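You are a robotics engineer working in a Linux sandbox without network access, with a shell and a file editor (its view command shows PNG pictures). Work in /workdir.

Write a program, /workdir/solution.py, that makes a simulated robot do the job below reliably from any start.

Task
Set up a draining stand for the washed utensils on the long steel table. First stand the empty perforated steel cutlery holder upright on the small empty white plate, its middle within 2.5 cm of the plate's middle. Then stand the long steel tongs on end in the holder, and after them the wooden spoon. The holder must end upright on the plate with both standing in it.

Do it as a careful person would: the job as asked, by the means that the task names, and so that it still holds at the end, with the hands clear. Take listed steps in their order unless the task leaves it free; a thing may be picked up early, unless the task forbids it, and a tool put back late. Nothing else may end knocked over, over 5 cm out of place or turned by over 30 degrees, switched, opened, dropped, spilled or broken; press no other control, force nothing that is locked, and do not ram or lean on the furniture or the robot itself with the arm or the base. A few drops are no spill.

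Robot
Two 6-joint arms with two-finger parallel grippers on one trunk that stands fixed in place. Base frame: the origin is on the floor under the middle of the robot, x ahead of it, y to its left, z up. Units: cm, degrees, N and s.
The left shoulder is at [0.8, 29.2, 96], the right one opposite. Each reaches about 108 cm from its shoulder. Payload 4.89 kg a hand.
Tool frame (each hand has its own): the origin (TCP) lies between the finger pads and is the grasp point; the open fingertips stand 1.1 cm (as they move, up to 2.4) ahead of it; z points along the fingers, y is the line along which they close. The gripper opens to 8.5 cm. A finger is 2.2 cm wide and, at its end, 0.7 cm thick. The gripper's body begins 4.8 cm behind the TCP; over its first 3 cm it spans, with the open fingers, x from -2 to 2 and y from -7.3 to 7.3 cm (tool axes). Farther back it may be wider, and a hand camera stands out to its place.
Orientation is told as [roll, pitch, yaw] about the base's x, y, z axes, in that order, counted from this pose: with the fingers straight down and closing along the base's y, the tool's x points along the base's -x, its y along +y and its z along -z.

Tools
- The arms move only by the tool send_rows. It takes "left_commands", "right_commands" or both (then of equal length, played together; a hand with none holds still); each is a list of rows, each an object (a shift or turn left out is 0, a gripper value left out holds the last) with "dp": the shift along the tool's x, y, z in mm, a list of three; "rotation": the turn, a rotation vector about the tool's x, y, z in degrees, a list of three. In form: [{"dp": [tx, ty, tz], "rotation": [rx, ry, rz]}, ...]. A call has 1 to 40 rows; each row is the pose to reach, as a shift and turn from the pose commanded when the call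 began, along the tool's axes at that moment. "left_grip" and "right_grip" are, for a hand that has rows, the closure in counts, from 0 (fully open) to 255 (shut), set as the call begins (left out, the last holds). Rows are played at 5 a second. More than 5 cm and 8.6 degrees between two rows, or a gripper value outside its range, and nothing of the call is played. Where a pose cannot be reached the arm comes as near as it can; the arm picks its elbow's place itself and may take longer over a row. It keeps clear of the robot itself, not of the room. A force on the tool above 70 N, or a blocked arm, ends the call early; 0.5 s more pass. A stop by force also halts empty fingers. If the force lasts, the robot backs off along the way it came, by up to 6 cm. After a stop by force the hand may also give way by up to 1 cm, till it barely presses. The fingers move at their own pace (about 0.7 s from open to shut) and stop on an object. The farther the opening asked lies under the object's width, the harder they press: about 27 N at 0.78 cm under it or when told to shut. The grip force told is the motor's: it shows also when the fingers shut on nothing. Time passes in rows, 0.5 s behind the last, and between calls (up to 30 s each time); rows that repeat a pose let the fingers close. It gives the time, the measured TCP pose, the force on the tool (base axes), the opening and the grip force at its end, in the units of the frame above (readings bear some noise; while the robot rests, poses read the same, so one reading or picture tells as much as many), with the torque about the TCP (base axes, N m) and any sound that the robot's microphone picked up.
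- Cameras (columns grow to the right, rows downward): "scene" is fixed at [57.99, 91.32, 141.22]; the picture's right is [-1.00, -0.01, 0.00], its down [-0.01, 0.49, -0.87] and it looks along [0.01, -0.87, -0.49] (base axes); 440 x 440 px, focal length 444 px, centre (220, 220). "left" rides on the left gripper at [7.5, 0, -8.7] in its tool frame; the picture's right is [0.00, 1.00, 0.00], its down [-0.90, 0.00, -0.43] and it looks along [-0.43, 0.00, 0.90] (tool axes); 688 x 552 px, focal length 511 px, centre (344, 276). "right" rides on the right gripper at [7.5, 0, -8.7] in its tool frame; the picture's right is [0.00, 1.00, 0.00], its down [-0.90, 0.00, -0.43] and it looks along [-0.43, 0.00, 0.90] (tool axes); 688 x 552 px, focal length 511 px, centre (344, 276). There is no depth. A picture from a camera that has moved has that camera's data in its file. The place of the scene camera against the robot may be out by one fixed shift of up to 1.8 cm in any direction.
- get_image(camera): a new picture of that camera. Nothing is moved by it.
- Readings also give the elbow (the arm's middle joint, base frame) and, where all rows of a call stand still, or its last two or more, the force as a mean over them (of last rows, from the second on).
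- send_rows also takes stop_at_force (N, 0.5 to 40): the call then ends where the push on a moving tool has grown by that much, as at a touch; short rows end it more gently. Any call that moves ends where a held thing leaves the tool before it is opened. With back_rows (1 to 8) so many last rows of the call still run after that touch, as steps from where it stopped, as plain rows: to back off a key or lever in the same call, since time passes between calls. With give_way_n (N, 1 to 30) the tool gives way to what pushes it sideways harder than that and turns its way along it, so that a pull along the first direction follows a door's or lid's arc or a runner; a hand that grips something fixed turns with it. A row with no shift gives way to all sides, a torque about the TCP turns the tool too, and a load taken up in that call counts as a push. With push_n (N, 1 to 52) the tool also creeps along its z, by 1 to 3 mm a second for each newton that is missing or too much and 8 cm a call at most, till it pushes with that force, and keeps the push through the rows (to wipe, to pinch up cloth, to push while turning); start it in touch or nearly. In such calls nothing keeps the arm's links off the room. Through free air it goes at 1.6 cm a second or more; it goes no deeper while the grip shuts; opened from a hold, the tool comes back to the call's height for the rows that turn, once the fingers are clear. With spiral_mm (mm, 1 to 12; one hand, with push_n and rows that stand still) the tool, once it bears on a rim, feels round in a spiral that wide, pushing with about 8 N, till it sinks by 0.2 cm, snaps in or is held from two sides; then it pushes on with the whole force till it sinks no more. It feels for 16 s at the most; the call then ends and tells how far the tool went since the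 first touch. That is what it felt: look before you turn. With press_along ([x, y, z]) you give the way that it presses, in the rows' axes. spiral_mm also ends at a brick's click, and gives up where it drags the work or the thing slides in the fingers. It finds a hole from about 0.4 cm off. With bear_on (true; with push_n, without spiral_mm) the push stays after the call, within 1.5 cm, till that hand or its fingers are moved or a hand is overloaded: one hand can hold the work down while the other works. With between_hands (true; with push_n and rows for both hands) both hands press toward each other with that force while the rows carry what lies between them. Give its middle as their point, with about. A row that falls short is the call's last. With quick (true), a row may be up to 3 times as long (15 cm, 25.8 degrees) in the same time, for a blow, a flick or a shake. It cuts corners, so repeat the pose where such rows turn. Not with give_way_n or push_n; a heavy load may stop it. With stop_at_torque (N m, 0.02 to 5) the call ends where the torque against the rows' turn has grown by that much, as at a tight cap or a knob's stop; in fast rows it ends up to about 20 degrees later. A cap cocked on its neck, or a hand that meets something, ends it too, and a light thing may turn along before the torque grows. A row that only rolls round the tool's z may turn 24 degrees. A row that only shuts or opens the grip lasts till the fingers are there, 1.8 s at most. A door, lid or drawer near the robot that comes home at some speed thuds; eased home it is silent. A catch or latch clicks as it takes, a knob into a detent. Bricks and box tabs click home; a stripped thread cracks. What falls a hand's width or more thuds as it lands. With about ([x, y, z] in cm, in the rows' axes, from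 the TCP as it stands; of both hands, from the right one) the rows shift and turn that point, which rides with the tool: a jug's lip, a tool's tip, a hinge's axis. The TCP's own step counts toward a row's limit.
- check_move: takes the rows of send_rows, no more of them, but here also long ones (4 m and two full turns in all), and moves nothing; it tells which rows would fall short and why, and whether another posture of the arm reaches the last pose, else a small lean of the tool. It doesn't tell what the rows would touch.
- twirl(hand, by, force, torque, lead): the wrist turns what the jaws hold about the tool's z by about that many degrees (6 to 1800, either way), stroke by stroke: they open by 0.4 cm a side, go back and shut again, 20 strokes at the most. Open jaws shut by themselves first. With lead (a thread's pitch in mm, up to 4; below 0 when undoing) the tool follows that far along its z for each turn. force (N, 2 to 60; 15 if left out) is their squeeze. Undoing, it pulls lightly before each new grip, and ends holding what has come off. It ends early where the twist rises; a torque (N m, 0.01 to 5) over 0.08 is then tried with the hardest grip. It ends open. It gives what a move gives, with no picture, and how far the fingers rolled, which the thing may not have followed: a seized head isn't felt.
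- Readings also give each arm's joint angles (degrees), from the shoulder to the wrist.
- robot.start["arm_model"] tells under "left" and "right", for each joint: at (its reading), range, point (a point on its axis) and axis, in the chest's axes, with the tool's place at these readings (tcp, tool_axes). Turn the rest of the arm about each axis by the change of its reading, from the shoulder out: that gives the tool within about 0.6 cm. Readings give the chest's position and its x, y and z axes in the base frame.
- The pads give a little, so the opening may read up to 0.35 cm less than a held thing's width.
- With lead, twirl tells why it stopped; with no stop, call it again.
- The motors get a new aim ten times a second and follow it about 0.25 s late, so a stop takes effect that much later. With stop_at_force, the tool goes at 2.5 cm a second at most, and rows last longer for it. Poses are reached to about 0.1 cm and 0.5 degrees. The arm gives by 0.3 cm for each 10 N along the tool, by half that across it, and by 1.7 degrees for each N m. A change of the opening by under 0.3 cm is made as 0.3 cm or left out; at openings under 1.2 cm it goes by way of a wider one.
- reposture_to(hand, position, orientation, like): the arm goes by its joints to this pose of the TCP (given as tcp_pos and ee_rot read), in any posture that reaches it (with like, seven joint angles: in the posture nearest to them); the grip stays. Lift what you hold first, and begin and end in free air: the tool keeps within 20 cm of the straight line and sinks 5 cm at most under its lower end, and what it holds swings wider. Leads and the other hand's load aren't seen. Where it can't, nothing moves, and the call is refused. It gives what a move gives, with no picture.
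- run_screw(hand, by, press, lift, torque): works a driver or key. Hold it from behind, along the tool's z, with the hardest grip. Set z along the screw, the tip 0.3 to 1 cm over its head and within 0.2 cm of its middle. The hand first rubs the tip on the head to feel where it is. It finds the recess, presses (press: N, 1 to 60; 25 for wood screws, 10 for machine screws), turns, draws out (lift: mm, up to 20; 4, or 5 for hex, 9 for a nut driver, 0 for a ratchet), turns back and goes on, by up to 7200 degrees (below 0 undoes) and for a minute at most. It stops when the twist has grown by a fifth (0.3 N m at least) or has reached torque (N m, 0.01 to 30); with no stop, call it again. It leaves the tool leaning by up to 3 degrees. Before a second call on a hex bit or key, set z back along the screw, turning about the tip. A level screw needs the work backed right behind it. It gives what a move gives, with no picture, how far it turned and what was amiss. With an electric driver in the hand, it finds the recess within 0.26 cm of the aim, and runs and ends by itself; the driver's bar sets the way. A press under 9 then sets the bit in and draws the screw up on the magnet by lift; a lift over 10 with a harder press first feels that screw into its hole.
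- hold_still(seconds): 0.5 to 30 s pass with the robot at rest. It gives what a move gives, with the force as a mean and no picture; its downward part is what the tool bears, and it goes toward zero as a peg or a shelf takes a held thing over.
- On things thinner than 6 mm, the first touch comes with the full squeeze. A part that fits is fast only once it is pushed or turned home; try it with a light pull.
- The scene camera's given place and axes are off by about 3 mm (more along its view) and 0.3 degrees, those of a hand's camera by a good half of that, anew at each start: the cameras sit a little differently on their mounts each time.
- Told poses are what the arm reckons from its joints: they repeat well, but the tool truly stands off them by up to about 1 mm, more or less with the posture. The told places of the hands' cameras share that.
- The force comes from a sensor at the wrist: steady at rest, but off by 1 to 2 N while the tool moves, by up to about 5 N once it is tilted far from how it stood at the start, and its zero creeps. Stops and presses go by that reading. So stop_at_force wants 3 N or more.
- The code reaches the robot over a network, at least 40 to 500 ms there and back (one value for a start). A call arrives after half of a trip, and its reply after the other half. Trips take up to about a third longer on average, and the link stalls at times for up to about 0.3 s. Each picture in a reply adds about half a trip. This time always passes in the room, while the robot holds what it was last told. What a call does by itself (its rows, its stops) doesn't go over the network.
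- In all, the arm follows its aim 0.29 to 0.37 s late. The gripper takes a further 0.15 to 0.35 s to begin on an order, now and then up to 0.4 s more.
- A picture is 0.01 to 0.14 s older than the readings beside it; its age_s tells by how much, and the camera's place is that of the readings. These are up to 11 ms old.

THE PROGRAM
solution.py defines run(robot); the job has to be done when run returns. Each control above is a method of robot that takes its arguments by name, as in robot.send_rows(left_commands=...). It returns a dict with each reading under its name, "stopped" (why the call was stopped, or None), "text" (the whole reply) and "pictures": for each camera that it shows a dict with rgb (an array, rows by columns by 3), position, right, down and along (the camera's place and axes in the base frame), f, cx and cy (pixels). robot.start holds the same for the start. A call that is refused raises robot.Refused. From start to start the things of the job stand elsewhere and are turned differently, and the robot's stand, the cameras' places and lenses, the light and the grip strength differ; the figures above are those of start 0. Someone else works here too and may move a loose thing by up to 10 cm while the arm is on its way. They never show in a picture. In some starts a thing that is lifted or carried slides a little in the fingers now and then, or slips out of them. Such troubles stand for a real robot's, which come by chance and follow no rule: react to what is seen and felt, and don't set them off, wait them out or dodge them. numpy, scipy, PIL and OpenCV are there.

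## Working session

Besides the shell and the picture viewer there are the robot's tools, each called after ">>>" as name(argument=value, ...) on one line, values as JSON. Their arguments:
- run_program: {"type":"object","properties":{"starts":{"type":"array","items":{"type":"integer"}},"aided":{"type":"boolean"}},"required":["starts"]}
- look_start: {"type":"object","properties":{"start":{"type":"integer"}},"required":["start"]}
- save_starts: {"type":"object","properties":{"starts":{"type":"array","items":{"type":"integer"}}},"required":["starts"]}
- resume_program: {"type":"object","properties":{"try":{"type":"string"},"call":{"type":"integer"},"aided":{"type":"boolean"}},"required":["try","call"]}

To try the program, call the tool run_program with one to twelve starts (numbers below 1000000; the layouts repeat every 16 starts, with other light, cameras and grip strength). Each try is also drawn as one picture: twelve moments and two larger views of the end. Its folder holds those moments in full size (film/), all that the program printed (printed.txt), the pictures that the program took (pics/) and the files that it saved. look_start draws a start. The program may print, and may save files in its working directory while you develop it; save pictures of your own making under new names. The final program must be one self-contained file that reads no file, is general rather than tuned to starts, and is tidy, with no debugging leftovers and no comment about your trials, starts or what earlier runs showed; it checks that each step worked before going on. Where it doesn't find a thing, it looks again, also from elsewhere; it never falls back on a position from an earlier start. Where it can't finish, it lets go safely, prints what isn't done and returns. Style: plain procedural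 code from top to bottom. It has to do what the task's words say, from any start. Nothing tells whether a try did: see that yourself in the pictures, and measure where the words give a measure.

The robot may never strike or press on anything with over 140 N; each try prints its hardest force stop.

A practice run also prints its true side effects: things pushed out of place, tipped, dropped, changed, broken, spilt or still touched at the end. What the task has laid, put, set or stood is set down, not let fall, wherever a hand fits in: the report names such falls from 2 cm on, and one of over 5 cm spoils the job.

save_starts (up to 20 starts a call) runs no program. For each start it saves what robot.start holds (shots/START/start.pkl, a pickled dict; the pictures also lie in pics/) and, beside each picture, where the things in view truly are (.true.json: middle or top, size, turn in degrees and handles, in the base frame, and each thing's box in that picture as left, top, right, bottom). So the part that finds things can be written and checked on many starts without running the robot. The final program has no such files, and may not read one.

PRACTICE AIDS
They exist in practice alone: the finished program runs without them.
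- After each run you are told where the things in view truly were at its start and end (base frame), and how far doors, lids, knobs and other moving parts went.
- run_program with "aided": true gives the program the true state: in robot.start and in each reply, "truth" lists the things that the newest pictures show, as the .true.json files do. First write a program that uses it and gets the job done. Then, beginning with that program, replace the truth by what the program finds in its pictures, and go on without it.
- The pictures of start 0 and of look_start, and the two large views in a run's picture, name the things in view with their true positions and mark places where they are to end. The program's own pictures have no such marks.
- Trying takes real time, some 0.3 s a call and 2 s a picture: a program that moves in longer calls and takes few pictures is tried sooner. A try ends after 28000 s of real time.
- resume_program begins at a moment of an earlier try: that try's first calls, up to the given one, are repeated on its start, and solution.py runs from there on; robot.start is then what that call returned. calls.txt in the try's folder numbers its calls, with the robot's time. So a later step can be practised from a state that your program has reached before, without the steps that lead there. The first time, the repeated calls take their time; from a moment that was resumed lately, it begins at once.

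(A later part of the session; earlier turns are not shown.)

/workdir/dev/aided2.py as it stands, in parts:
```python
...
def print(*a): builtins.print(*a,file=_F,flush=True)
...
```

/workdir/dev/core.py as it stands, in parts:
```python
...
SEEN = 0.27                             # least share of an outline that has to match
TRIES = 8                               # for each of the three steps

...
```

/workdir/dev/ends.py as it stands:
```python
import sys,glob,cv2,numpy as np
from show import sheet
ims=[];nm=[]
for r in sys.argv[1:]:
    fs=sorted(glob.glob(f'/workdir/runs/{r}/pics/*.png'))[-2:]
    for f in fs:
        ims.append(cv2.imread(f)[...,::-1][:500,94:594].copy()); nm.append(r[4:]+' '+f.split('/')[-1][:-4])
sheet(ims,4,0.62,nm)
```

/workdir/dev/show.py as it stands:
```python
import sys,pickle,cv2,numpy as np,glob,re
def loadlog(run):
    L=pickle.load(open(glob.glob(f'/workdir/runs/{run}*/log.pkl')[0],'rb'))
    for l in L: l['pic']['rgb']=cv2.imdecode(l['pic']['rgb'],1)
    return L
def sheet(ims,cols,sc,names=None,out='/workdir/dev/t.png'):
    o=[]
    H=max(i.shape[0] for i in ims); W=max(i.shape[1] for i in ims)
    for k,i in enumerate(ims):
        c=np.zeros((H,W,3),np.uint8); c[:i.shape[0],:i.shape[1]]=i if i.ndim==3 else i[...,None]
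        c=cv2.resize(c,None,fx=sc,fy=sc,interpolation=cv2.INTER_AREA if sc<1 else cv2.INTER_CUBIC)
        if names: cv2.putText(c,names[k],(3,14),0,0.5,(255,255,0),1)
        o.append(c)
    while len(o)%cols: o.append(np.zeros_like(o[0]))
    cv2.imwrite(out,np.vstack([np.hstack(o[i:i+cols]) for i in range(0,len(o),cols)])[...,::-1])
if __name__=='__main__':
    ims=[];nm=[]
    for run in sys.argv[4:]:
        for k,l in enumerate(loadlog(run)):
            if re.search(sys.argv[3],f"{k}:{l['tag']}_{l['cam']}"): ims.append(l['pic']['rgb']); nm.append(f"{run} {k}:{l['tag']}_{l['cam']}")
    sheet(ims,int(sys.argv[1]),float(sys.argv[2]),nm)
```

```bash
cd /workdir && grep -v "^  pic" runs/045_start60/out.txt | sed -n '/plan_drag/,$p' | cut -c1-150 | awk '/TRUTH/{if($0==p)next;p=$0}1' | head -90
```

```text
  plan_drag['right', 'tongs'] -> None cpu 0.0
  plan_pick['right', 'tongs'] -> None cpu 2.3
  plan_pick['right', 'tongs'] -> None cpu 2.3
t=208.4 l [43.89, 33.92, 124.99] [0.0, -0.3, 0.3] w 8.52 F [-0.2, 0.1, 0.1]    
t=211.3 r [60.33, -10.04, 127.95] [-0.2, -2.3, -0.1] w 8.48 F [0.0, -0.6, 0.1]    
    TRUTH [('long tong', [74.7, -36.4, 86.3], -88.0, 0)]
t=212.7 r [63.45, -11.99, 127.82] [0.3, -2.7, 0.3] w 8.48 F [-0.1, -0.2, -0.2]    
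    TRUTH [('long tong', [74.7, -36.4, 86.3], -88.0, 0), ('griddle t', [77.2, -44.5, 99.4], -74.0, 9)]
t=214.2 r [61.9, -6.05, 127.81] [0.2, -2.9, -0.1] w 8.48 F [0.3, -0.5, 0.1]    
    TRUTH [('long tong', [74.7, -36.4, 86.3], -88.0, 0)]
t=215.8 r [55.44, -7.97, 127.95] [-0.1, -2.3, -0.1] w 8.48 F [0.1, -0.3, 0.0]    
t=217.4 r [58.41, -16.03, 127.9] [-0.2, -2.7, -0.1] w 8.48 F [0.1, -0.3, 0.0]    
    TRUTH [('long tong', [74.7, -36.4, 86.3], -88.0, 0), ('griddle t', [77.2, -44.5, 99.4], -74.0, 9)]
t=222.6 r [60.48, -44.92, 127.86] [0.0, -2.7, -0.1] w 8.48 F [0.1, 0.5, -0.1]    
t=224.2 r [63.43, -47.04, 127.82] [0.0, -2.5, 0.4] w 8.48 F [-0.4, 0.1, -0.2]    
t=225.7 r [61.9, -40.98, 127.84] [-0.1, -2.6, -0.1] w 8.48 F [0.1, -0.4, -0.1]    
t=227.3 r [55.44, -42.96, 127.84] [0.0, -2.6, -0.1] w 8.48 F [0.2, 0.0, -0.3]    
t=228.8 r [58.33, -51.02, 127.86] [0.1, -2.5, -0.1] w 8.48 F [0.5, -0.1, -0.3]    
t=233.4 l [60.42, 27.92, 127.85] [0.1, -2.3, -0.2] w 8.52 F [-0.6, 0.4, 0.1]    
t=234.7 l [63.35, 26.07, 127.88] [0.0, -2.8, -0.1] w 8.52 F [-0.3, 0.2, 0.3]    
t=236.1 l [61.94, 32.01, 127.84] [-0.2, -2.9, 0.3] w 8.52 F [0.4, 0.1, 0.2]    
t=237.6 l [55.37, 30.03, 127.91] [0.0, -2.4, -0.2] w 8.52 F [0.3, 0.2, 0.0]    
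t=239.0 l [58.46, 21.99, 127.78] [0.1, -2.3, -0.2] w 8.52 F [0.0, 0.4, 0.3]    
  fit['tongs'] -> [<[ 76.03 -20.59  85.8 ] x[ 0.04 -1.    0.  ]>,[0.42 0.45 0.46 0.49 0.54 0.5 ]] cpu 1.1 ([74.7, -36.4, 86.3], -88.0, 0, [85.0, 87.6]
  survey[] -> [] cpu 12.4
t=246.2 r [60.25, -32.02, 124.05] [0.2, -5.4, 0.2] w 8.48 F [0.1, -0.5, 0.4]    
t=248.2 r [66.66, -42.09, 126.43] [0.0, 4.3, 0.2] w 8.48 F [0.1, 0.4, 0.2]    
  fit['tongs'] -> [<[ 76.02 -20.63  85.8 ] x[ 0.04 -1.    0.  ]>,[0.5 0.4]] cpu 0.2 ([74.7, -36.4, 86.3], -88.0, 0, [85.0, 87.6])
  locate['right', 'tongs'] -> True cpu 1.5
  plan_pick['right', 'tongs'] -> None cpu 2.2
  reachable['right'] -> True cpu 0.0
  plan_drag['right', 'tongs'] -> [<[ 75.67 -39.66  87.17] x[-0.6   0.05 -0.8 ]>,<[ 67.   -39.86  87.17] x[-0.6  -0.05 -0.8 ]>] cpu 0.3
t=255.2 r [55.76, -37.93, 102.28] [-0.1, -52.9, -4.9] w 4.48 F [-1.5, -1.0, 0.3]    
t=257.3 r [63.78, -38.7, 96.19] [0.0, -52.8, -4.9] w 4.48 F [-2.1, -0.7, 0.3]    
  fit['tongs'] -> [<[ 76.21 -20.76  85.8 ] x[ 0.03 -1.    0.  ]>,[0.61]] cpu 0.1 ([74.7, -36.4, 86.3], -88.0, 0, [85.0, 87.6])
t=259.3 r [71.82, -39.33, 90.14] [-0.2, -53.2, -4.7] w 4.48 F [-2.2, -1.0, 0.0]    
  fit['tongs'] -> [<[ 76.11 -21.31  85.8 ] x[ 0.08 -1.    0.  ]>,[0.49]] cpu 0.1 ([74.7, -36.4, 86.3], -88.0, 0, [85.0, 87.6])
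t=262.6 r [75.15, -39.6, 87.81] [0.4, -53.3, -4.8] w 4.48 F [-1.8, -1.1, 0.2] {'stop_at_force': 5}   
t=267.3 r [76.02, -39.64, 87.28] [-0.2, -52.7, -4.4] w 4.48 F [-1.6, -1.0, 1.3] {'stop_at_force': 4}  STOP stopped in row 20 (right hand): the force o
t=268.3 r [76.01, -39.64, 87.47] [-0.3, -52.7, -4.3] w 4.48 F [-1.6, -1.2, 0.2]    
  reach_down['right', 'tongs'] -> True cpu 0.3 ([74.7, -36.4, 86.3], -88.0, 0, [85.0, 87.6])
t=270.2 r [67.02, -39.88, 87.91] [0.0, -53.2, 4.6] w 4.52 F [-0.9, -0.5, 1.1]    
    TRUTH [('long tong', [66.8, -36.6, 86.3], -81.0, 0), ('griddle t', [77.2, -44.5, 99.3], -74.0, 9)]
t=271.2 r [67.34, -39.82, 88.21] [0.0, -53.2, 4.7] w 4.48 F [-1.5, -0.5, 0.1]    
    TRUTH [('long tong', [66.8, -36.6, 86.3], -81.0, 0), ('griddle t', [76.4, -45.7, 95.8], -74.0, 29)]
t=273.1 r [64.13, -40.14, 90.58] [0.0, -53.2, 4.7] w 4.48 F [-1.3, -0.5, 0.0]    
    TRUTH [('long tong', [66.8, -36.6, 86.3], -81.0, 0), ('griddle t', [76.3, -45.7, 95.8], -74.0, 29)]
t=275.3 r [47.39, -41.43, 103.23] [0.0, -53.2, 4.7] w 4.48 F [-1.4, -1.0, 0.0]    
t=278.0 r [60.37, -32.14, 123.94] [0.0, -5.7, -0.1] w 8.48 F [-0.2, -0.4, -0.1]    
t=279.9 r [66.62, -42.24, 126.43] [0.2, 4.4, -0.1] w 8.48 F [0.5, 0.5, -0.4]    
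  fit['tongs'] -> [<[ 66.44 -20.78  85.8 ] x[ 0.16 -0.99  0.  ]>,[0.44 0.55]] cpu 0.2 ([66.8, -36.6, 86.3], -81.0, 0, [85.0, 87.6])
  locate['right', 'tongs'] -> True cpu 1.6
  reachable['right'] -> True cpu 0.0
  plan_pick['right', 'tongs'] -> [<[ 66.49 -40.12  87.92] x[-0.1   0.94  0.34]>,2.40,<[17.37  0.32  8.77] x[-0.93  0.12 -0.34]>,[<[ 66.49 -40.12  89.1
t=287.4 r [62.08, -50.56, 115.7] [10.7, 19.6, -83.9] w 2.4 F [0.3, 0.6, 0.2]    
t=289.9 r [64.08, -45.36, 101.78] [10.4, 19.7, -83.9] w 2.4 F [0.1, -0.1, 0.4]    
  fit['tongs'] -> [<[ 66.33 -20.81  85.8 ] x[ 0.16 -0.99  0.  ]>,[0.6]] cpu 0.1 ([66.8, -36.6, 86.3], -81.0, 0, [85.0, 87.6])
t=292.0 r [65.68, -41.84, 92.6] [10.4, 19.7, -84.3] w 2.4 F [0.3, 0.0, 0.3]    
  fit['tongs'] -> [<[ 66.34 -20.91  85.8 ] x[ 0.16 -0.99  0.  ]>,[0.59]] cpu 0.1 ([66.8, -36.6, 86.3], -81.0, 0, [85.0, 87.6])
t=295.2 r [66.15, -40.48, 88.78] [10.8, 19.5, -84.2] w 2.4 F [0.4, 0.0, 0.5] {'stop_at_force': 5}   
t=299.4 r [66.25, -40.16, 87.95] [10.6, 19.9, -83.9] w 2.4 F [0.7, 0.3, 1.1] {'stop_at_force': 4}  STOP stopped in row 18 (right hand): the force on t
t=300.5 r [66.23, -40.14, 88.15] [10.6, 19.9, -83.9] w 2.4 F [0.4, 0.1, 0.4]    
  fit['tongs'] -> [<[ 66.29 -20.38  85.8 ] x[ 0.15 -0.99  0.  ]>,[0.53]] cpu 0.1 ([66.8, -36.6, 86.3], -81.0, 0, [85.0, 87.6])
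  reach_down['right', 'tongs'] -> True cpu 0.4 ([66.8, -36.6, 86.3], -81.0, 0, [85.0, 87.6])
t=303.3 r [66.23, -40.14, 88.16] [10.6, 19.9, -83.9] w 0.24 F [0.4, 0.0, 0.5]    
    TRUTH [('long tong', [66.8, -36.6, 86.4], -81.0, 10), ('griddle t', [76.3, -45.7, 95.8], -74.0, 29)]
t=304.9 r [67.12, -42.15, 90.47] [10.6, 19.8, -82.3] w 0.0 F [0.0, 0.5, 0.1]   STOP stopped in row 3 (right hand): the held thing left the tool; the c
    TRUTH [('long tong', [67.7, -37.4, 86.3], -78.0, 0), ('griddle t', [76.3, -45.7, 95.8], -74.0, 29)]
t=309.8 r [67.05, -42.21, 120.99] [10.6, 19.8, -82.3] w 0.0 F [0.4, 0.2, -0.8]    
    TRUTH [('long tong', [67.8, -37.4, 86.3], -78.0, 0), ('griddle t', [76.3, -45.7, 95.8], -74.0, 29)]
t=314.0 r [60.27, -32.1, 123.9] [-0.1, -5.5, 0.3] w 8.52 F [0.4, -0.4, -0.3]    
t=316.0 r [66.65, -42.05, 126.44] [0.0, 4.2, -0.2] w 8.52 F [0.6, 0.4, -0.2]    
  fit['tongs'] -> [<[ 66.75 -21.45  85.8 ] x[ 0.2  -0.98  0.  ]>,[0.46 0.54]] cpu 0.2 ([67.8, -37.4, 86.3], -78.0, 0, [85.0, 87.6])
  locate['right', 'tongs'] -> True cpu 1.6
  reachable['right'] -> True cpu 0.0
  plan_pick['right', 'tongs'] -> [<[ 67.25 -40.85  88.03] x[-0.16  0.93  0.33]>,2.40,<[17.37  0.31  8.94] x[-0.93  0.12 -0.34]>,[<[ 67.25 -40.85  89.2
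t=323.5 r [60.78, -51.66, 115.28] [16.0, 19.2, -80.0] w 2.44 F [0.1, 0.0, 0.4]    
t=326.0 r [63.92, -46.25, 101.64] [15.9, 19.2, -80.4] w 2.44 F [-0.4, 0.0, 0.4]    
  fit['tongs'] -> [<[ 66.69 -21.55  85.8 ] x[ 0.19 -0.98  0.  ]>,[0.56]] cpu 0.1 ([67.8, -37.4, 86.3], -78.0, 0, [85.0, 87.6])
t=328.0 r [66.06, -42.64, 92.56] [15.9, 19.2, -80.4] w 2.44 F [0.0, 0.2, 0.2]    
  fit['tongs'] -> [<[ 66.84 -21.88  85.8 ] x[ 0.19 -0.98  0.  ]>,[0.51]] cpu 0.1 ([67.8, -37.4, 86.3], -78.0, 0, [85.0, 87.6])
t=331.3 r [66.99, -41.18, 88.97] [15.9, 19.2, -80.4] w 2.44 F [0.0, 0.0, 0.5] {'stop_at_force': 5}   
t=335.7 r [67.25, -40.86, 88.03] [15.7, 19.7, -80.5] w 2.44 F [0.1, 0.3, 1.6] {'stop_at_force': 4}  STOP stopped in row 19 (right hand): the force on 
t=336.8 r [67.22, -40.86, 88.25] [15.7, 19.7, -80.5] w 2.44 F [-0.3, 0.3, 0.5]    
  fit['tongs'] -> [<[ 66.27 -20.86  85.8 ] x[ 0.2  -0.98  0.  ]>,[0.5]] cpu 0.1 ([67.8, -37.4, 86.3], -78.0, 0, [85.0, 87.6])
  reach_down['right', 'tongs'] -> True cpu 0.4 ([67.8, -37.4, 86.3], -78.0, 0, [85.0, 87.6])
t=339.6 r [67.23, -40.86, 88.26] [15.7, 19.7, -80.5] w 0.24 F [0.2, 0.2, 0.2]    
    TRUTH [('long tong', [67.9, -37.4, 86.4], -79.0, 14), ('griddle t', [76.3, -45.7, 95.8], -74.0, 29)]
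t=341.1 r [66.77, -41.86, 90.46] [16.1, 19.4, -80.4] w 0.24 F [-0.2, 0.6, -0.7]    
    TRUTH [('long tong', [67.4, -38.4, 88.6], -79.0, 15), ('griddle t', [76.3, -45.7, 95.8], -74.0, 29)]
```

```bash
cd /workdir/dev && sed -i 's/^TRIES = 8                               #/TRIES = 10                              #/' core.py && grep -n "^TRIES" core.py && cp core.py core_v7.py && cp core.py ../solution.py && awk 'length>120' core.py; python3 -m pyflakes core.py 2>&1 | head -5; python3 -c "import core; print('ok')"; wc -l core.py
```

```text
33:TRIES = 10                              # for each of the three steps
python3.13: No module named pyflakes
ok
1008 core.py
```

>>> run_program(starts=[64,65,66,67,68,69,70,71])

```text
start 64: the program ran to its end; ended at 413 s after 201 calls; force stops 0; side effects: none; picture: runs/046_start64/film.png
truly, at the start (base frame, cm): cutlery holder middle [82.0, 16.2, 91.8], turned 72.0 degrees; side plate middle [75.6, -5.1, 85.9], turned 14.0 degrees; long tongs middle [69.4, -42.7, 86.3], turned -77.0 degrees; wooden spoon middle [71.0, 30.8, 85.8], turned -90.0 degrees
truly, at the end (base frame, cm): cutlery holder middle [75.2, -5.4, 92.5], turned 49.0 degrees; side plate middle [75.6, -5.1, 85.9], turned 14.0 degrees; long tongs middle [79.2, -6.2, 101.6], turned -4.0 degrees; wooden spoon middle [75.4, 0.0, 101.2], turned 80.0 degrees; serving spoon middle [83.4, -40.7, 100.0], turned 119.0 degrees; griddle turner middle [75.9, -45.1, 95.6], turned -72.0 degrees
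truly, parts that move: tongs arm turns from 0 (shut) to 14 (open) degrees: -0 at the start, -0 to -0 on the way, -0 at the end
Done. The holder is 0.8 cm off the plate's middle.

start 65: the program ran to its end; ended at 302 s after 139 calls; force stops 0; side effects: none; picture: runs/046_start65/film.png
truly, at the start (base frame, cm): cutlery holder middle [87.5, 19.7, 91.8], turned 87.0 degrees; side plate middle [81.6, -0.3, 85.9], turned 75.0 degrees; long tongs middle [74.4, -42.7, 86.3], turned -77.0 degrees; wooden spoon middle [76.0, 30.8, 85.8], turned -90.0 degrees
truly, at the end (base frame, cm): cutlery holder middle [81.0, -0.1, 92.5], turned 71.0 degrees; side plate middle [81.6, -0.3, 85.9], turned 75.0 degrees; long tongs middle [85.0, -1.2, 101.9], turned 7.0 degrees; wooden spoon middle [80.4, 5.1, 101.5], turned 82.0 degrees
truly, parts that move: tongs arm turns from 0 (shut) to 14 (open) degrees: -0 at the start, -0 to -0 on the way, -0 at the end
Done. The holder is 0.2 cm off the plate's middle.

start 66: the program ran to its end; ended at 276 s after 135 calls; force stops 0; side effects: none; picture: runs/046_start66/film.png
truly, at the start (base frame, cm): cutlery holder middle [87.0, 11.0, 91.8], turned -90.0 degrees; side plate middle [80.5, -15.3, 85.9], turned -84.0 degrees; long tongs middle [74.4, -42.7, 86.3], turned -77.0 degrees; wooden spoon middle [81.6, 36.7, 85.8], turned -85.0 degrees
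truly, at the end (base frame, cm): cutlery holder middle [80.3, -15.2, 92.5], turned -96.0 degrees; side plate middle [80.5, -15.3, 85.9], turned -84.0 degrees; long tongs middle [84.3, -16.8, 101.8], turned -13.0 degrees; wooden spoon middle [80.8, -10.0, 101.5], turned 74.0 degrees
truly, parts that move: tongs arm turns from 0 (shut) to 14 (open) degrees: -0 at the start, -0 to -0 on the way, -0 at the end
Done. The holder is 0.2 cm off the plate's middle.

start 67: the program ran to its end; ended at 311 s after 138 calls; force stops 0; side effects: none; picture: runs/046_start67/film.png
truly, at the start (base frame, cm): cutlery holder middle [76.6, 12.7, 91.8], turned 75.0 degrees; side plate middle [74.0, -10.0, 85.9], turned -90.0 degrees; long tongs middle [64.4, -42.7, 86.3], turned -77.0 degrees; wooden spoon middle [64.0, 21.8, 85.8], turned 95.0 degrees
truly, at the end (base frame, cm): cutlery holder middle [74.0, -9.9, 92.5], turned 56.0 degrees; side plate middle [74.0, -10.0, 85.9], turned -90.0 degrees; long tongs middle [77.9, -10.8, 101.9], turned 16.0 degrees; wooden spoon middle [73.7, -4.4, 101.2], turned 87.0 degrees; griddle turner middle [72.2, -44.5, 99.4], turned -74.0 degrees; serving spoon middle [78.4, -40.7, 100.0], turned 119.0 degrees; serving spoon middle [80.0, -37.2, 99.3], turned 136.0 degrees; serving spoon middle [80.8, -43.4, 99.7], turned 92.0 degrees; serving spoon middle [83.7, -34.9, 100.4], turned 99.0 degrees
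truly, parts that move: tongs arm turns from 0 (shut) to 14 (open) degrees: -0 at the start, -0 to -0 on the way, -0 at the end
Done. The holder is 0.3 cm off the plate's middle.

start 68: the program ran to its end; ended at 296 s after 120 calls; force stops 0; side effects: none; picture: runs/046_start68/film.png
truly, at the start (base frame, cm): cutlery holder middle [83.4, 11.3, 91.8], turned 4.0 degrees; side plate middle [80.2, -12.8, 85.9], turned -82.0 degrees; long tongs middle [69.4, -47.7, 86.3], turned -77.0 degrees; wooden spoon middle [71.0, 25.8, 85.8], turned -90.0 degrees; griddle turner middle [77.2, -49.5, 99.4], turned -75.0 degrees; serving spoon middle [85.0, -42.3, 99.3], turned 136.0 degrees; serving spoon middle [83.3, -45.7, 100.0], turned 119.0 degrees; serving spoon middle [88.7, -39.9, 100.4], turned 99.0 degrees
truly, at the end (base frame, cm): cutlery holder middle [80.0, -13.1, 92.5], turned -9.0 degrees; side plate middle [80.2, -12.8, 85.9], turned -82.0 degrees; long tongs middle [84.0, -14.4, 101.8], turned -5.0 degrees; wooden spoon middle [81.1, -8.0, 101.3], turned 68.0 degrees; griddle turner middle [77.2, -49.5, 99.4], turned -74.0 degrees
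truly, parts that move: tongs arm turns from 0 (shut) to 14 (open) degrees: -0 at the start, -0 to -0 on the way, -0 at the end
Done. The holder is 0.1 cm off the plate's middle.

start 69: the program ran to its end; ended at 317 s after 147 calls; force stops 0; side effects: none; picture: runs/046_start69/film.png
truly, at the start (base frame, cm): cutlery holder middle [71.5, 9.6, 91.8], turned 18.0 degrees; side plate middle [71.1, -18.1, 85.9], turned 79.0 degrees; long tongs middle [64.4, -47.7, 86.3], turned -77.0 degrees; wooden spoon middle [76.9, 43.8, 85.8], turned -85.0 degrees
truly, at the end (base frame, cm): cutlery holder middle [70.8, -17.8, 92.5], turned -4.0 degrees; side plate middle [71.1, -18.1, 85.9], turned 79.0 degrees; long tongs middle [74.8, -18.9, 101.8], turned 2.0 degrees; wooden spoon middle [72.6, -12.8, 101.4], turned 60.0 degrees; griddle turner middle [72.2, -49.5, 99.4], turned -74.0 degrees; serving spoon middle [78.3, -45.7, 100.0], turned 119.0 degrees; serving spoon middle [80.0, -42.3, 99.3], turned 136.0 degrees; tongs arm middle [74.9, -14.5, 104.2], turned to -0.0 degrees (shut 0.0, open 14.0); serving spoon middle [80.8, -48.4, 99.7], turned 92.0 degrees; serving spoon middle [83.7, -39.9, 100.4], turned 99.0 degrees
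truly, parts that move: tongs arm turns from 0 (shut) to 14 (open) degrees: -0 at the start, -0 to -0 on the way, -0 at the end; sanitiser spray trigger turns from 0 (shut) to 20 (open) degrees: -0 at the start, -0 to -0 on the way, -0 at the end
Done. The holder is 0.5 cm off the plate's middle.

start 70: the program ran to its end; ended at 327 s after 138 calls; force stops 0; side effects: none; picture: runs/046_start70/film.png
truly, at the start (base frame, cm): cutlery holder middle [77.0, 6.0, 91.8], turned -90.0 degrees; side plate middle [67.1, -19.9, 85.9], turned -89.0 degrees; long tongs middle [64.4, -47.7, 86.3], turned -77.0 degrees; wooden spoon middle [66.0, 25.8, 85.8], turned -90.0 degrees
truly, at the end (base frame, cm): cutlery holder middle [67.1, -19.6, 92.5], turned -106.0 degrees; side plate middle [67.1, -19.9, 85.9], turned -89.0 degrees; long tongs middle [70.8, -21.8, 101.7], turned -22.0 degrees; wooden spoon middle [68.2, -14.4, 101.5], turned 65.0 degrees; tongs arm middle [71.2, -17.5, 104.4], turned to -0.0 degrees (shut 0.0, open 14.0); griddle turner middle [72.2, -49.5, 99.4], turned -74.0 degrees; serving spoon middle [78.4, -45.7, 100.0], turned 119.0 degrees; serving spoon middle [80.0, -42.2, 99.3], turned 136.0 degrees; serving spoon middle [80.8, -48.4, 99.7], turned 92.0 degrees; serving spoon middle [83.7, -39.9, 100.4], turned 99.0 degrees
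truly, parts that move: tongs arm turns from 0 (shut) to 14 (open) degrees: -0 at the start, -0 to -0 on the way, -0 at the end
Done. The holder is 0.3 cm off the plate's middle.

start 71: the program ran to its end; ended at 342 s after 145 calls; force stops 0; side effects: none; picture: runs/046_start71/film.png
truly, at the start (base frame, cm): cutlery holder middle [77.0, 11.0, 91.8], turned -90.0 degrees; side plate middle [70.7, -11.8, 85.9], turned -86.0 degrees; long tongs middle [64.4, -42.7, 86.3], turned -77.0 degrees; wooden spoon middle [66.0, 30.8, 85.8], turned -90.0 degrees; griddle turner middle [72.3, -44.5, 99.4], turned -75.0 degrees; serving spoon middle [80.0, -37.2, 99.3], turned 136.0 degrees; serving spoon middle [78.4, -40.7, 100.0], turned 119.0 degrees
truly, at the end (base frame, cm): cutlery holder middle [70.4, -12.1, 92.5], turned -101.0 degrees; side plate middle [70.7, -11.8, 85.9], turned -86.0 degrees; long tongs middle [74.0, -14.4, 101.6], turned -31.0 degrees; wooden spoon middle [69.6, -17.5, 101.2], turned -93.0 degrees; griddle turner middle [72.2, -44.5, 99.4], turned -74.0 degrees; serving spoon middle [78.4, -40.7, 100.0], turned 119.0 degrees; serving spoon middle [80.0, -37.2, 99.3], turned 136.0 degrees; serving spoon middle [80.8, -43.4, 99.7], turned 92.0 degrees; tongs arm middle [73.8, -10.2, 104.4], turned to -0.0 degrees (shut 0.0, open 14.0); serving spoon middle [83.7, -34.9, 100.4], turned 99.0 degrees
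truly, parts that move: tongs arm turns from 0 (shut) to 14 (open) degrees: -0 at the start, -0 to -0 on the way, -0 at the end
Done. The holder is 0.5 cm off the plate's middle.
```

```bash
cd /workdir && cmp solution.py dev/core.py && cd dev && python3 ends.py 046_start64 046_start65 046_start66 046_start67 046_start68 046_start69 046_start70 046_start71
```

```text
(no output)
```

View /workdir/dev/t.png

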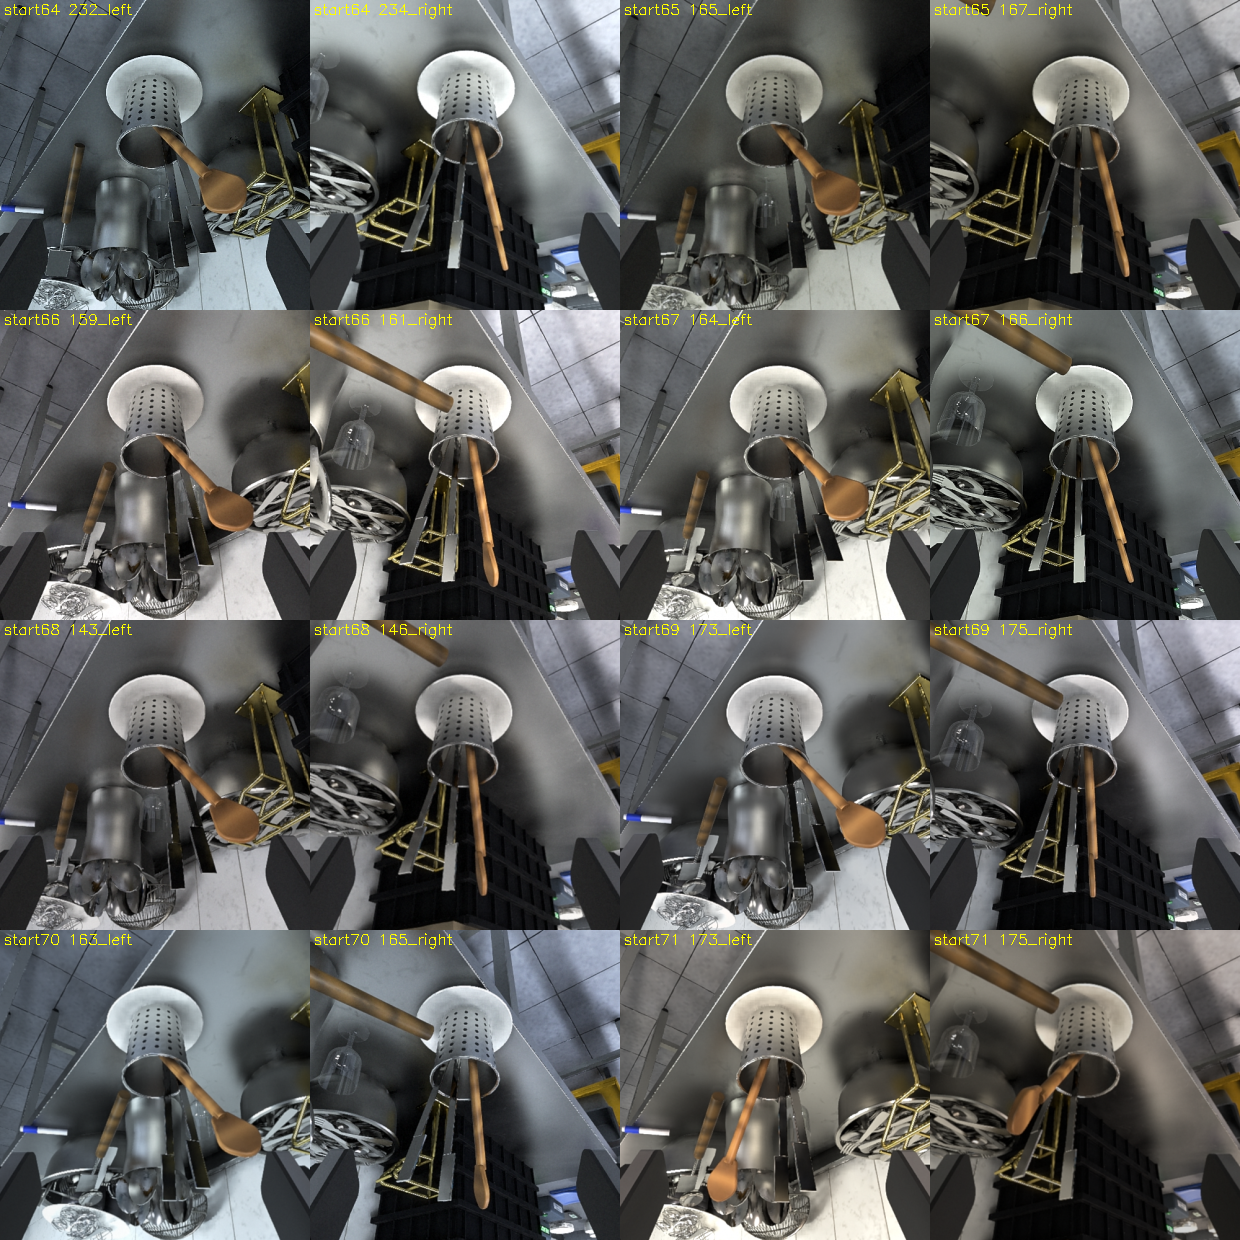

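View /workdir/runs/046_start64/film.png

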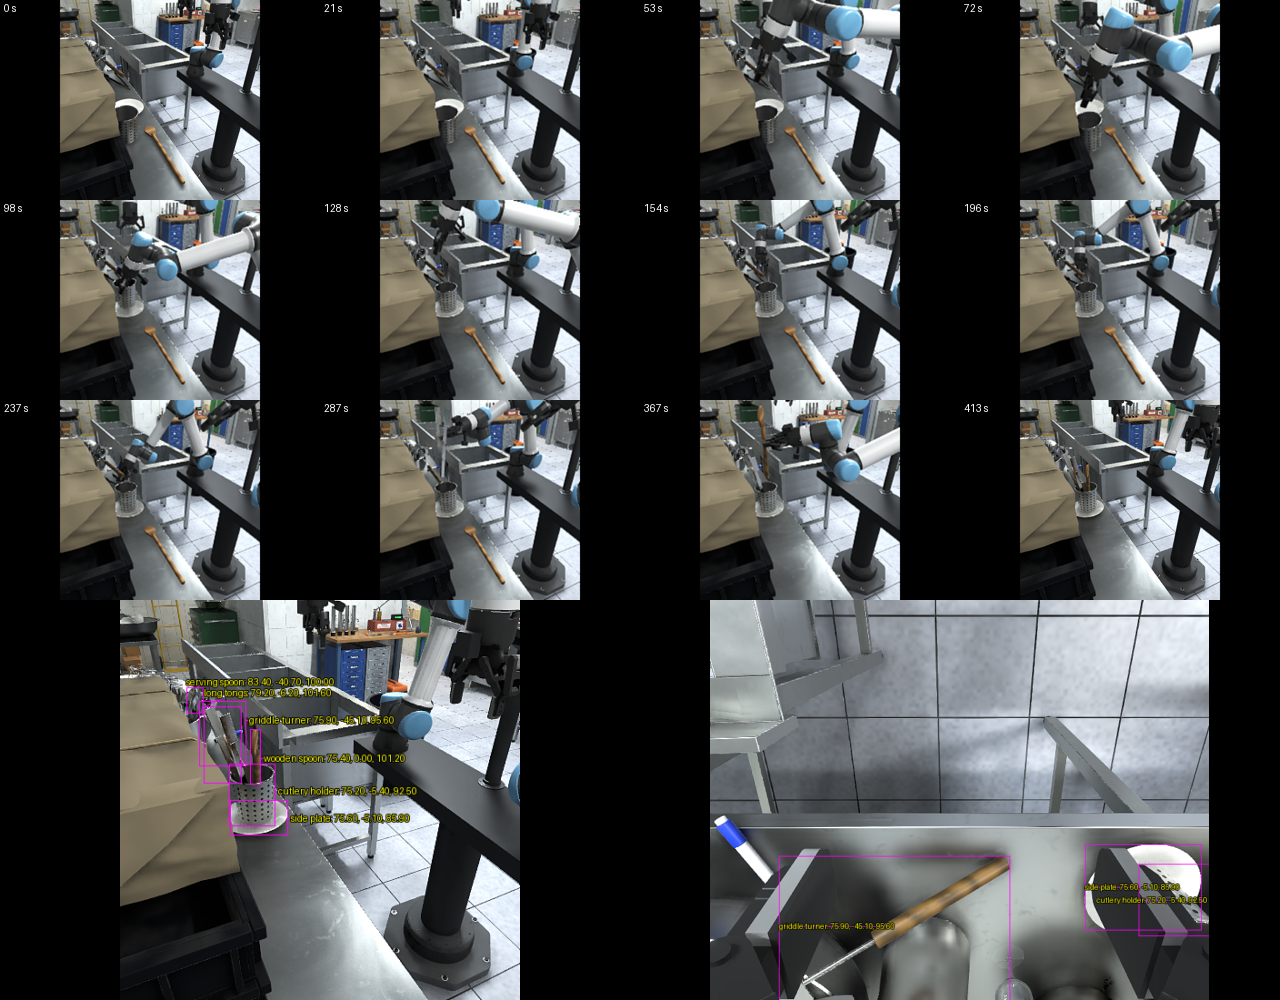

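>>> run_program(starts=[72,73,74,75,76,77,78,79])

```text
start 72: the program ran to its end; ended at 333 s after 145 calls; force stops 0; side effects: none; picture: runs/047_start72/film.png
truly, at the start (base frame, cm): cutlery holder middle [81.3, 16.1, 91.8], turned 86.0 degrees; side plate middle [75.8, -13.3, 85.9], turned -12.0 degrees; long tongs middle [69.4, -42.7, 86.3], turned -77.0 degrees; wooden spoon middle [71.0, 30.8, 85.8], turned -90.0 degrees
truly, at the end (base frame, cm): cutlery holder middle [75.5, -13.5, 92.5], turned 71.0 degrees; side plate middle [75.8, -13.3, 85.9], turned -12.0 degrees; long tongs middle [79.5, -14.7, 101.8], turned 8.0 degrees; wooden spoon middle [77.6, -8.5, 101.2], turned 61.0 degrees; griddle turner middle [77.2, -44.5, 99.4], turned -74.0 degrees; serving spoon middle [83.4, -40.7, 100.0], turned 119.0 degrees
truly, parts that move: tongs arm turns from 0 (shut) to 14 (open) degrees: -0 at the start, -0 to -0 on the way, -0 at the end
Done. The holder is 0.4 cm off the plate's middle.

start 73: the program ran to its end; ended at 286 s after 137 calls; force stops 0; side effects: none; picture: runs/047_start73/film.png
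truly, at the start (base frame, cm): cutlery holder middle [64.4, 5.2, 91.8], turned -91.0 degrees; side plate middle [69.2, -16.4, 85.9], turned -49.0 degrees; long tongs middle [64.4, -47.7, 86.3], turned -77.0 degrees; wooden spoon middle [75.4, 32.4, 85.8], turned -102.0 degrees; serving spoon middle [78.3, -45.7, 100.0], turned 119.0 degrees; serving spoon middle [80.0, -42.3, 99.3], turned 136.0 degrees; griddle turner middle [72.2, -49.5, 99.4], turned -75.0 degrees; serving spoon middle [83.7, -39.9, 100.4], turned 99.0 degrees; serving spoon middle [80.8, -48.4, 99.7], turned 92.0 degrees; serving spoon middle [84.9, -42.6, 98.3], turned 75.0 degrees
truly, at the end (base frame, cm): cutlery holder middle [68.9, -16.0, 92.5], turned -100.0 degrees; side plate middle [69.2, -16.4, 85.9], turned -49.0 degrees; long tongs middle [72.8, -17.8, 101.8], turned -8.0 degrees; wooden spoon middle [68.4, -21.4, 101.2], turned -90.0 degrees; griddle turner middle [72.2, -49.5, 99.4], turned -74.0 degrees; tongs arm middle [73.0, -13.4, 104.3], turned to -0.0 degrees (shut 0.0, open 14.0); serving spoon middle [78.3, -45.7, 100.0], turned 119.0 degrees; serving spoon middle [80.0, -42.3, 99.3], turned 136.0 degrees; serving spoon middle [80.8, -48.4, 99.7], turned 92.0 degrees; serving spoon middle [83.7, -39.9, 100.4], turned 99.0 degrees
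truly, parts that move: tongs arm turns from 0 (shut) to 14 (open) degrees: -0 at the start, -0 to -0 on the way, -0 at the end
Done. The holder is 0.4 cm off the plate's middle.

start 74: the program ran to its end; ended at 512 s after 277 calls; force stops 0; side effects: long tongs on the floor; picture: runs/047_start74/film.png
truly, at the start (base frame, cm): cutlery holder middle [82.0, 6.0, 91.8], turned -90.0 degrees; side plate middle [76.0, -13.1, 85.9], turned -111.0 degrees; long tongs middle [69.4, -47.7, 86.3], turned -77.0 degrees; wooden spoon middle [69.2, 28.3, 85.8], turned -98.0 degrees
truly, at the end (base frame, cm): cutlery holder middle [75.7, -13.4, 92.5], turned -104.0 degrees; side plate middle [76.0, -13.1, 85.9], turned -111.0 degrees; long tongs middle [51.0, -57.6, 1.0], turned -54.0 degrees; wooden spoon middle [69.2, 28.3, 85.8], turned -98.0 degrees
truly, parts that move: tongs arm turns from 0 (shut) to 14 (open) degrees: -0 at the start, -0 to -0 on the way, -0 at the end; sanitiser spray trigger turns from 0 (shut) to 20 (open) degrees: -0 at the start, -0 to -0 on the way, -0 at the end
Not done. Not in place: tongs, spoon

start 75: the program ran to its end; ended at 399 s after 165 calls; force stops 0; side effects: heap tool tipped; picture: runs/047_start75/film.png
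truly, at the start (base frame, cm): cutlery holder middle [76.8, 8.8, 91.8], turned 18.0 degrees; side plate middle [69.4, -11.9, 85.9], turned -119.0 degrees; long tongs middle [64.4, -42.7, 86.3], turned -77.0 degrees; wooden spoon middle [71.4, 39.9, 85.8], turned -115.0 degrees
truly, at the end (base frame, cm): cutlery holder middle [68.9, -12.2, 92.5], turned -2.0 degrees; side plate middle [69.4, -11.9, 85.9], turned -119.0 degrees; long tongs middle [72.9, -13.1, 101.8], turned -5.0 degrees; wooden spoon middle [69.9, -17.5, 101.2], turned -73.0 degrees; serving spoon middle [78.3, -40.7, 100.0], turned 119.0 degrees; serving spoon middle [80.0, -37.3, 99.3], turned 136.0 degrees; griddle turner middle [71.2, -45.5, 95.7], turned -73.0 degrees; serving spoon middle [80.8, -43.4, 99.7], turned 92.0 degrees; tongs arm middle [72.8, -8.7, 104.3], turned to -0.0 degrees (shut 0.0, open 14.0); serving spoon middle [83.7, -34.9, 100.4], turned 99.0 degrees
truly, parts that move: tongs arm turns from 0 (shut) to 14 (open) degrees: -0 at the start, -0 to -0 on the way, -0 at the end
Done. The holder is 0.5 cm off the plate's middle.

start 76: the program ran to its end; ended at 1211 s after 526 calls; force stops 0; side effects: long tongs on the floor; picture: runs/047_start76/film.png
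truly, at the start (base frame, cm): cutlery holder middle [82.7, 30.7, 91.8], turned -87.0 degrees; side plate middle [75.6, -1.2, 85.9], turned -165.0 degrees; long tongs middle [69.4, -42.7, 86.3], turned -77.0 degrees; wooden spoon middle [71.0, 30.8, 85.8], turned -90.0 degrees
truly, at the end (base frame, cm): cutlery holder middle [75.8, -1.3, 92.5], turned -108.0 degrees; side plate middle [75.6, -1.2, 85.9], turned -165.0 degrees; long tongs middle [28.1, -21.2, 1.3], turned 180.0 degrees; wooden spoon middle [71.0, 30.8, 85.8], turned -90.0 degrees; griddle turner middle [77.2, -44.5, 99.4], turned -74.0 degrees; serving spoon middle [83.4, -40.7, 100.0], turned 119.0 degrees
truly, parts that move: tongs arm turns from 0 (shut) to 14 (open) degrees: -0 at the start, -0 to -0 on the way, -0 at the end; sanitiser spray trigger turns from 0 (shut) to 20 (open) degrees: -0 at the start, -0 to -0 on the way, -0 at the end
Not done. Not in place: tongs, spoon

start 77: the program ran to its end; ended at 330 s after 125 calls; force stops 0; side effects: none; picture: runs/047_start77/film.png
truly, at the start (base frame, cm): cutlery holder middle [87.6, 26.3, 91.8], turned 108.0 degrees; side plate middle [82.6, -3.5, 85.9], turned -71.0 degrees; long tongs middle [74.4, -42.7, 86.3], turned -77.0 degrees; wooden spoon middle [74.9, 37.0, 85.8], turned -93.0 degrees
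truly, at the end (base frame, cm): cutlery holder middle [82.6, -3.2, 92.5], turned 86.0 degrees; side plate middle [82.6, -3.5, 85.9], turned -71.0 degrees; long tongs middle [86.5, -3.9, 101.9], turned 11.0 degrees; wooden spoon middle [82.3, 2.1, 101.3], turned 83.0 degrees
truly, parts that move: tongs arm turns from 0 (shut) to 14 (open) degrees: -0 at the start, -0 to -0 on the way, -0 at the end
Done. The holder is 0.2 cm off the plate's middle.

start 78: the program ran to its end; ended at 380 s after 165 calls; force stops 0; side effects: none; picture: runs/047_start78/film.png
truly, at the start (base frame, cm): cutlery holder middle [82.5, 18.9, 91.8], turned 12.0 degrees; side plate middle [74.3, -14.7, 85.9], turned 9.0 degrees; long tongs middle [69.4, -42.7, 86.3], turned -77.0 degrees; wooden spoon middle [69.2, 19.3, 85.8], turned -95.0 degrees; griddle turner middle [77.2, -44.5, 99.4], turned -75.0 degrees; serving spoon middle [83.3, -40.7, 100.0], turned 119.0 degrees; serving spoon middle [85.0, -37.3, 99.3], turned 136.0 degrees; serving spoon middle [88.7, -34.9, 100.4], turned 99.0 degrees
truly, at the end (base frame, cm): cutlery holder middle [73.3, -14.0, 92.5], turned -19.0 degrees; side plate middle [74.3, -14.7, 85.9], turned 9.0 degrees; long tongs middle [77.3, -15.7, 101.8], turned -7.0 degrees; wooden spoon middle [76.1, -9.4, 101.2], turned 52.0 degrees; griddle turner middle [77.2, -44.5, 99.4], turned -74.0 degrees; serving spoon middle [83.3, -40.7, 100.0], turned 119.0 degrees
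truly, parts that move: tongs arm turns from 0 (shut) to 14 (open) degrees: -0 at the start, -0 to -0 on the way, -0 at the end
Done. The holder is 0.9 cm off the plate's middle.

start 79: the program ran to its end; ended at 303 s after 138 calls; force stops 0; side effects: none; picture: runs/047_start79/film.png
truly, at the start (base frame, cm): cutlery holder middle [82.0, 11.0, 91.8], turned -90.0 degrees; side plate middle [79.3, -7.8, 85.9], turned -91.0 degrees; long tongs middle [69.4, -42.7, 86.3], turned -77.0 degrees; wooden spoon middle [81.3, 36.9, 85.8], turned -103.0 degrees
truly, at the end (base frame, cm): cutlery holder middle [79.7, -7.9, 92.5], turned -93.0 degrees; side plate middle [79.3, -7.8, 85.9], turned -91.0 degrees; long tongs middle [83.9, -9.0, 101.8], turned 6.0 degrees; wooden spoon middle [79.6, -2.6, 101.5], turned 80.0 degrees; griddle turner middle [77.2, -44.5, 99.4], turned -74.0 degrees; serving spoon middle [83.4, -40.7, 100.0], turned 119.0 degrees
truly, parts that move: tongs arm turns from 0 (shut) to 14 (open) degrees: -0 at the start, -0 to -0 on the way, -0 at the end
Done. The holder is 0.7 cm off the plate's middle.
```

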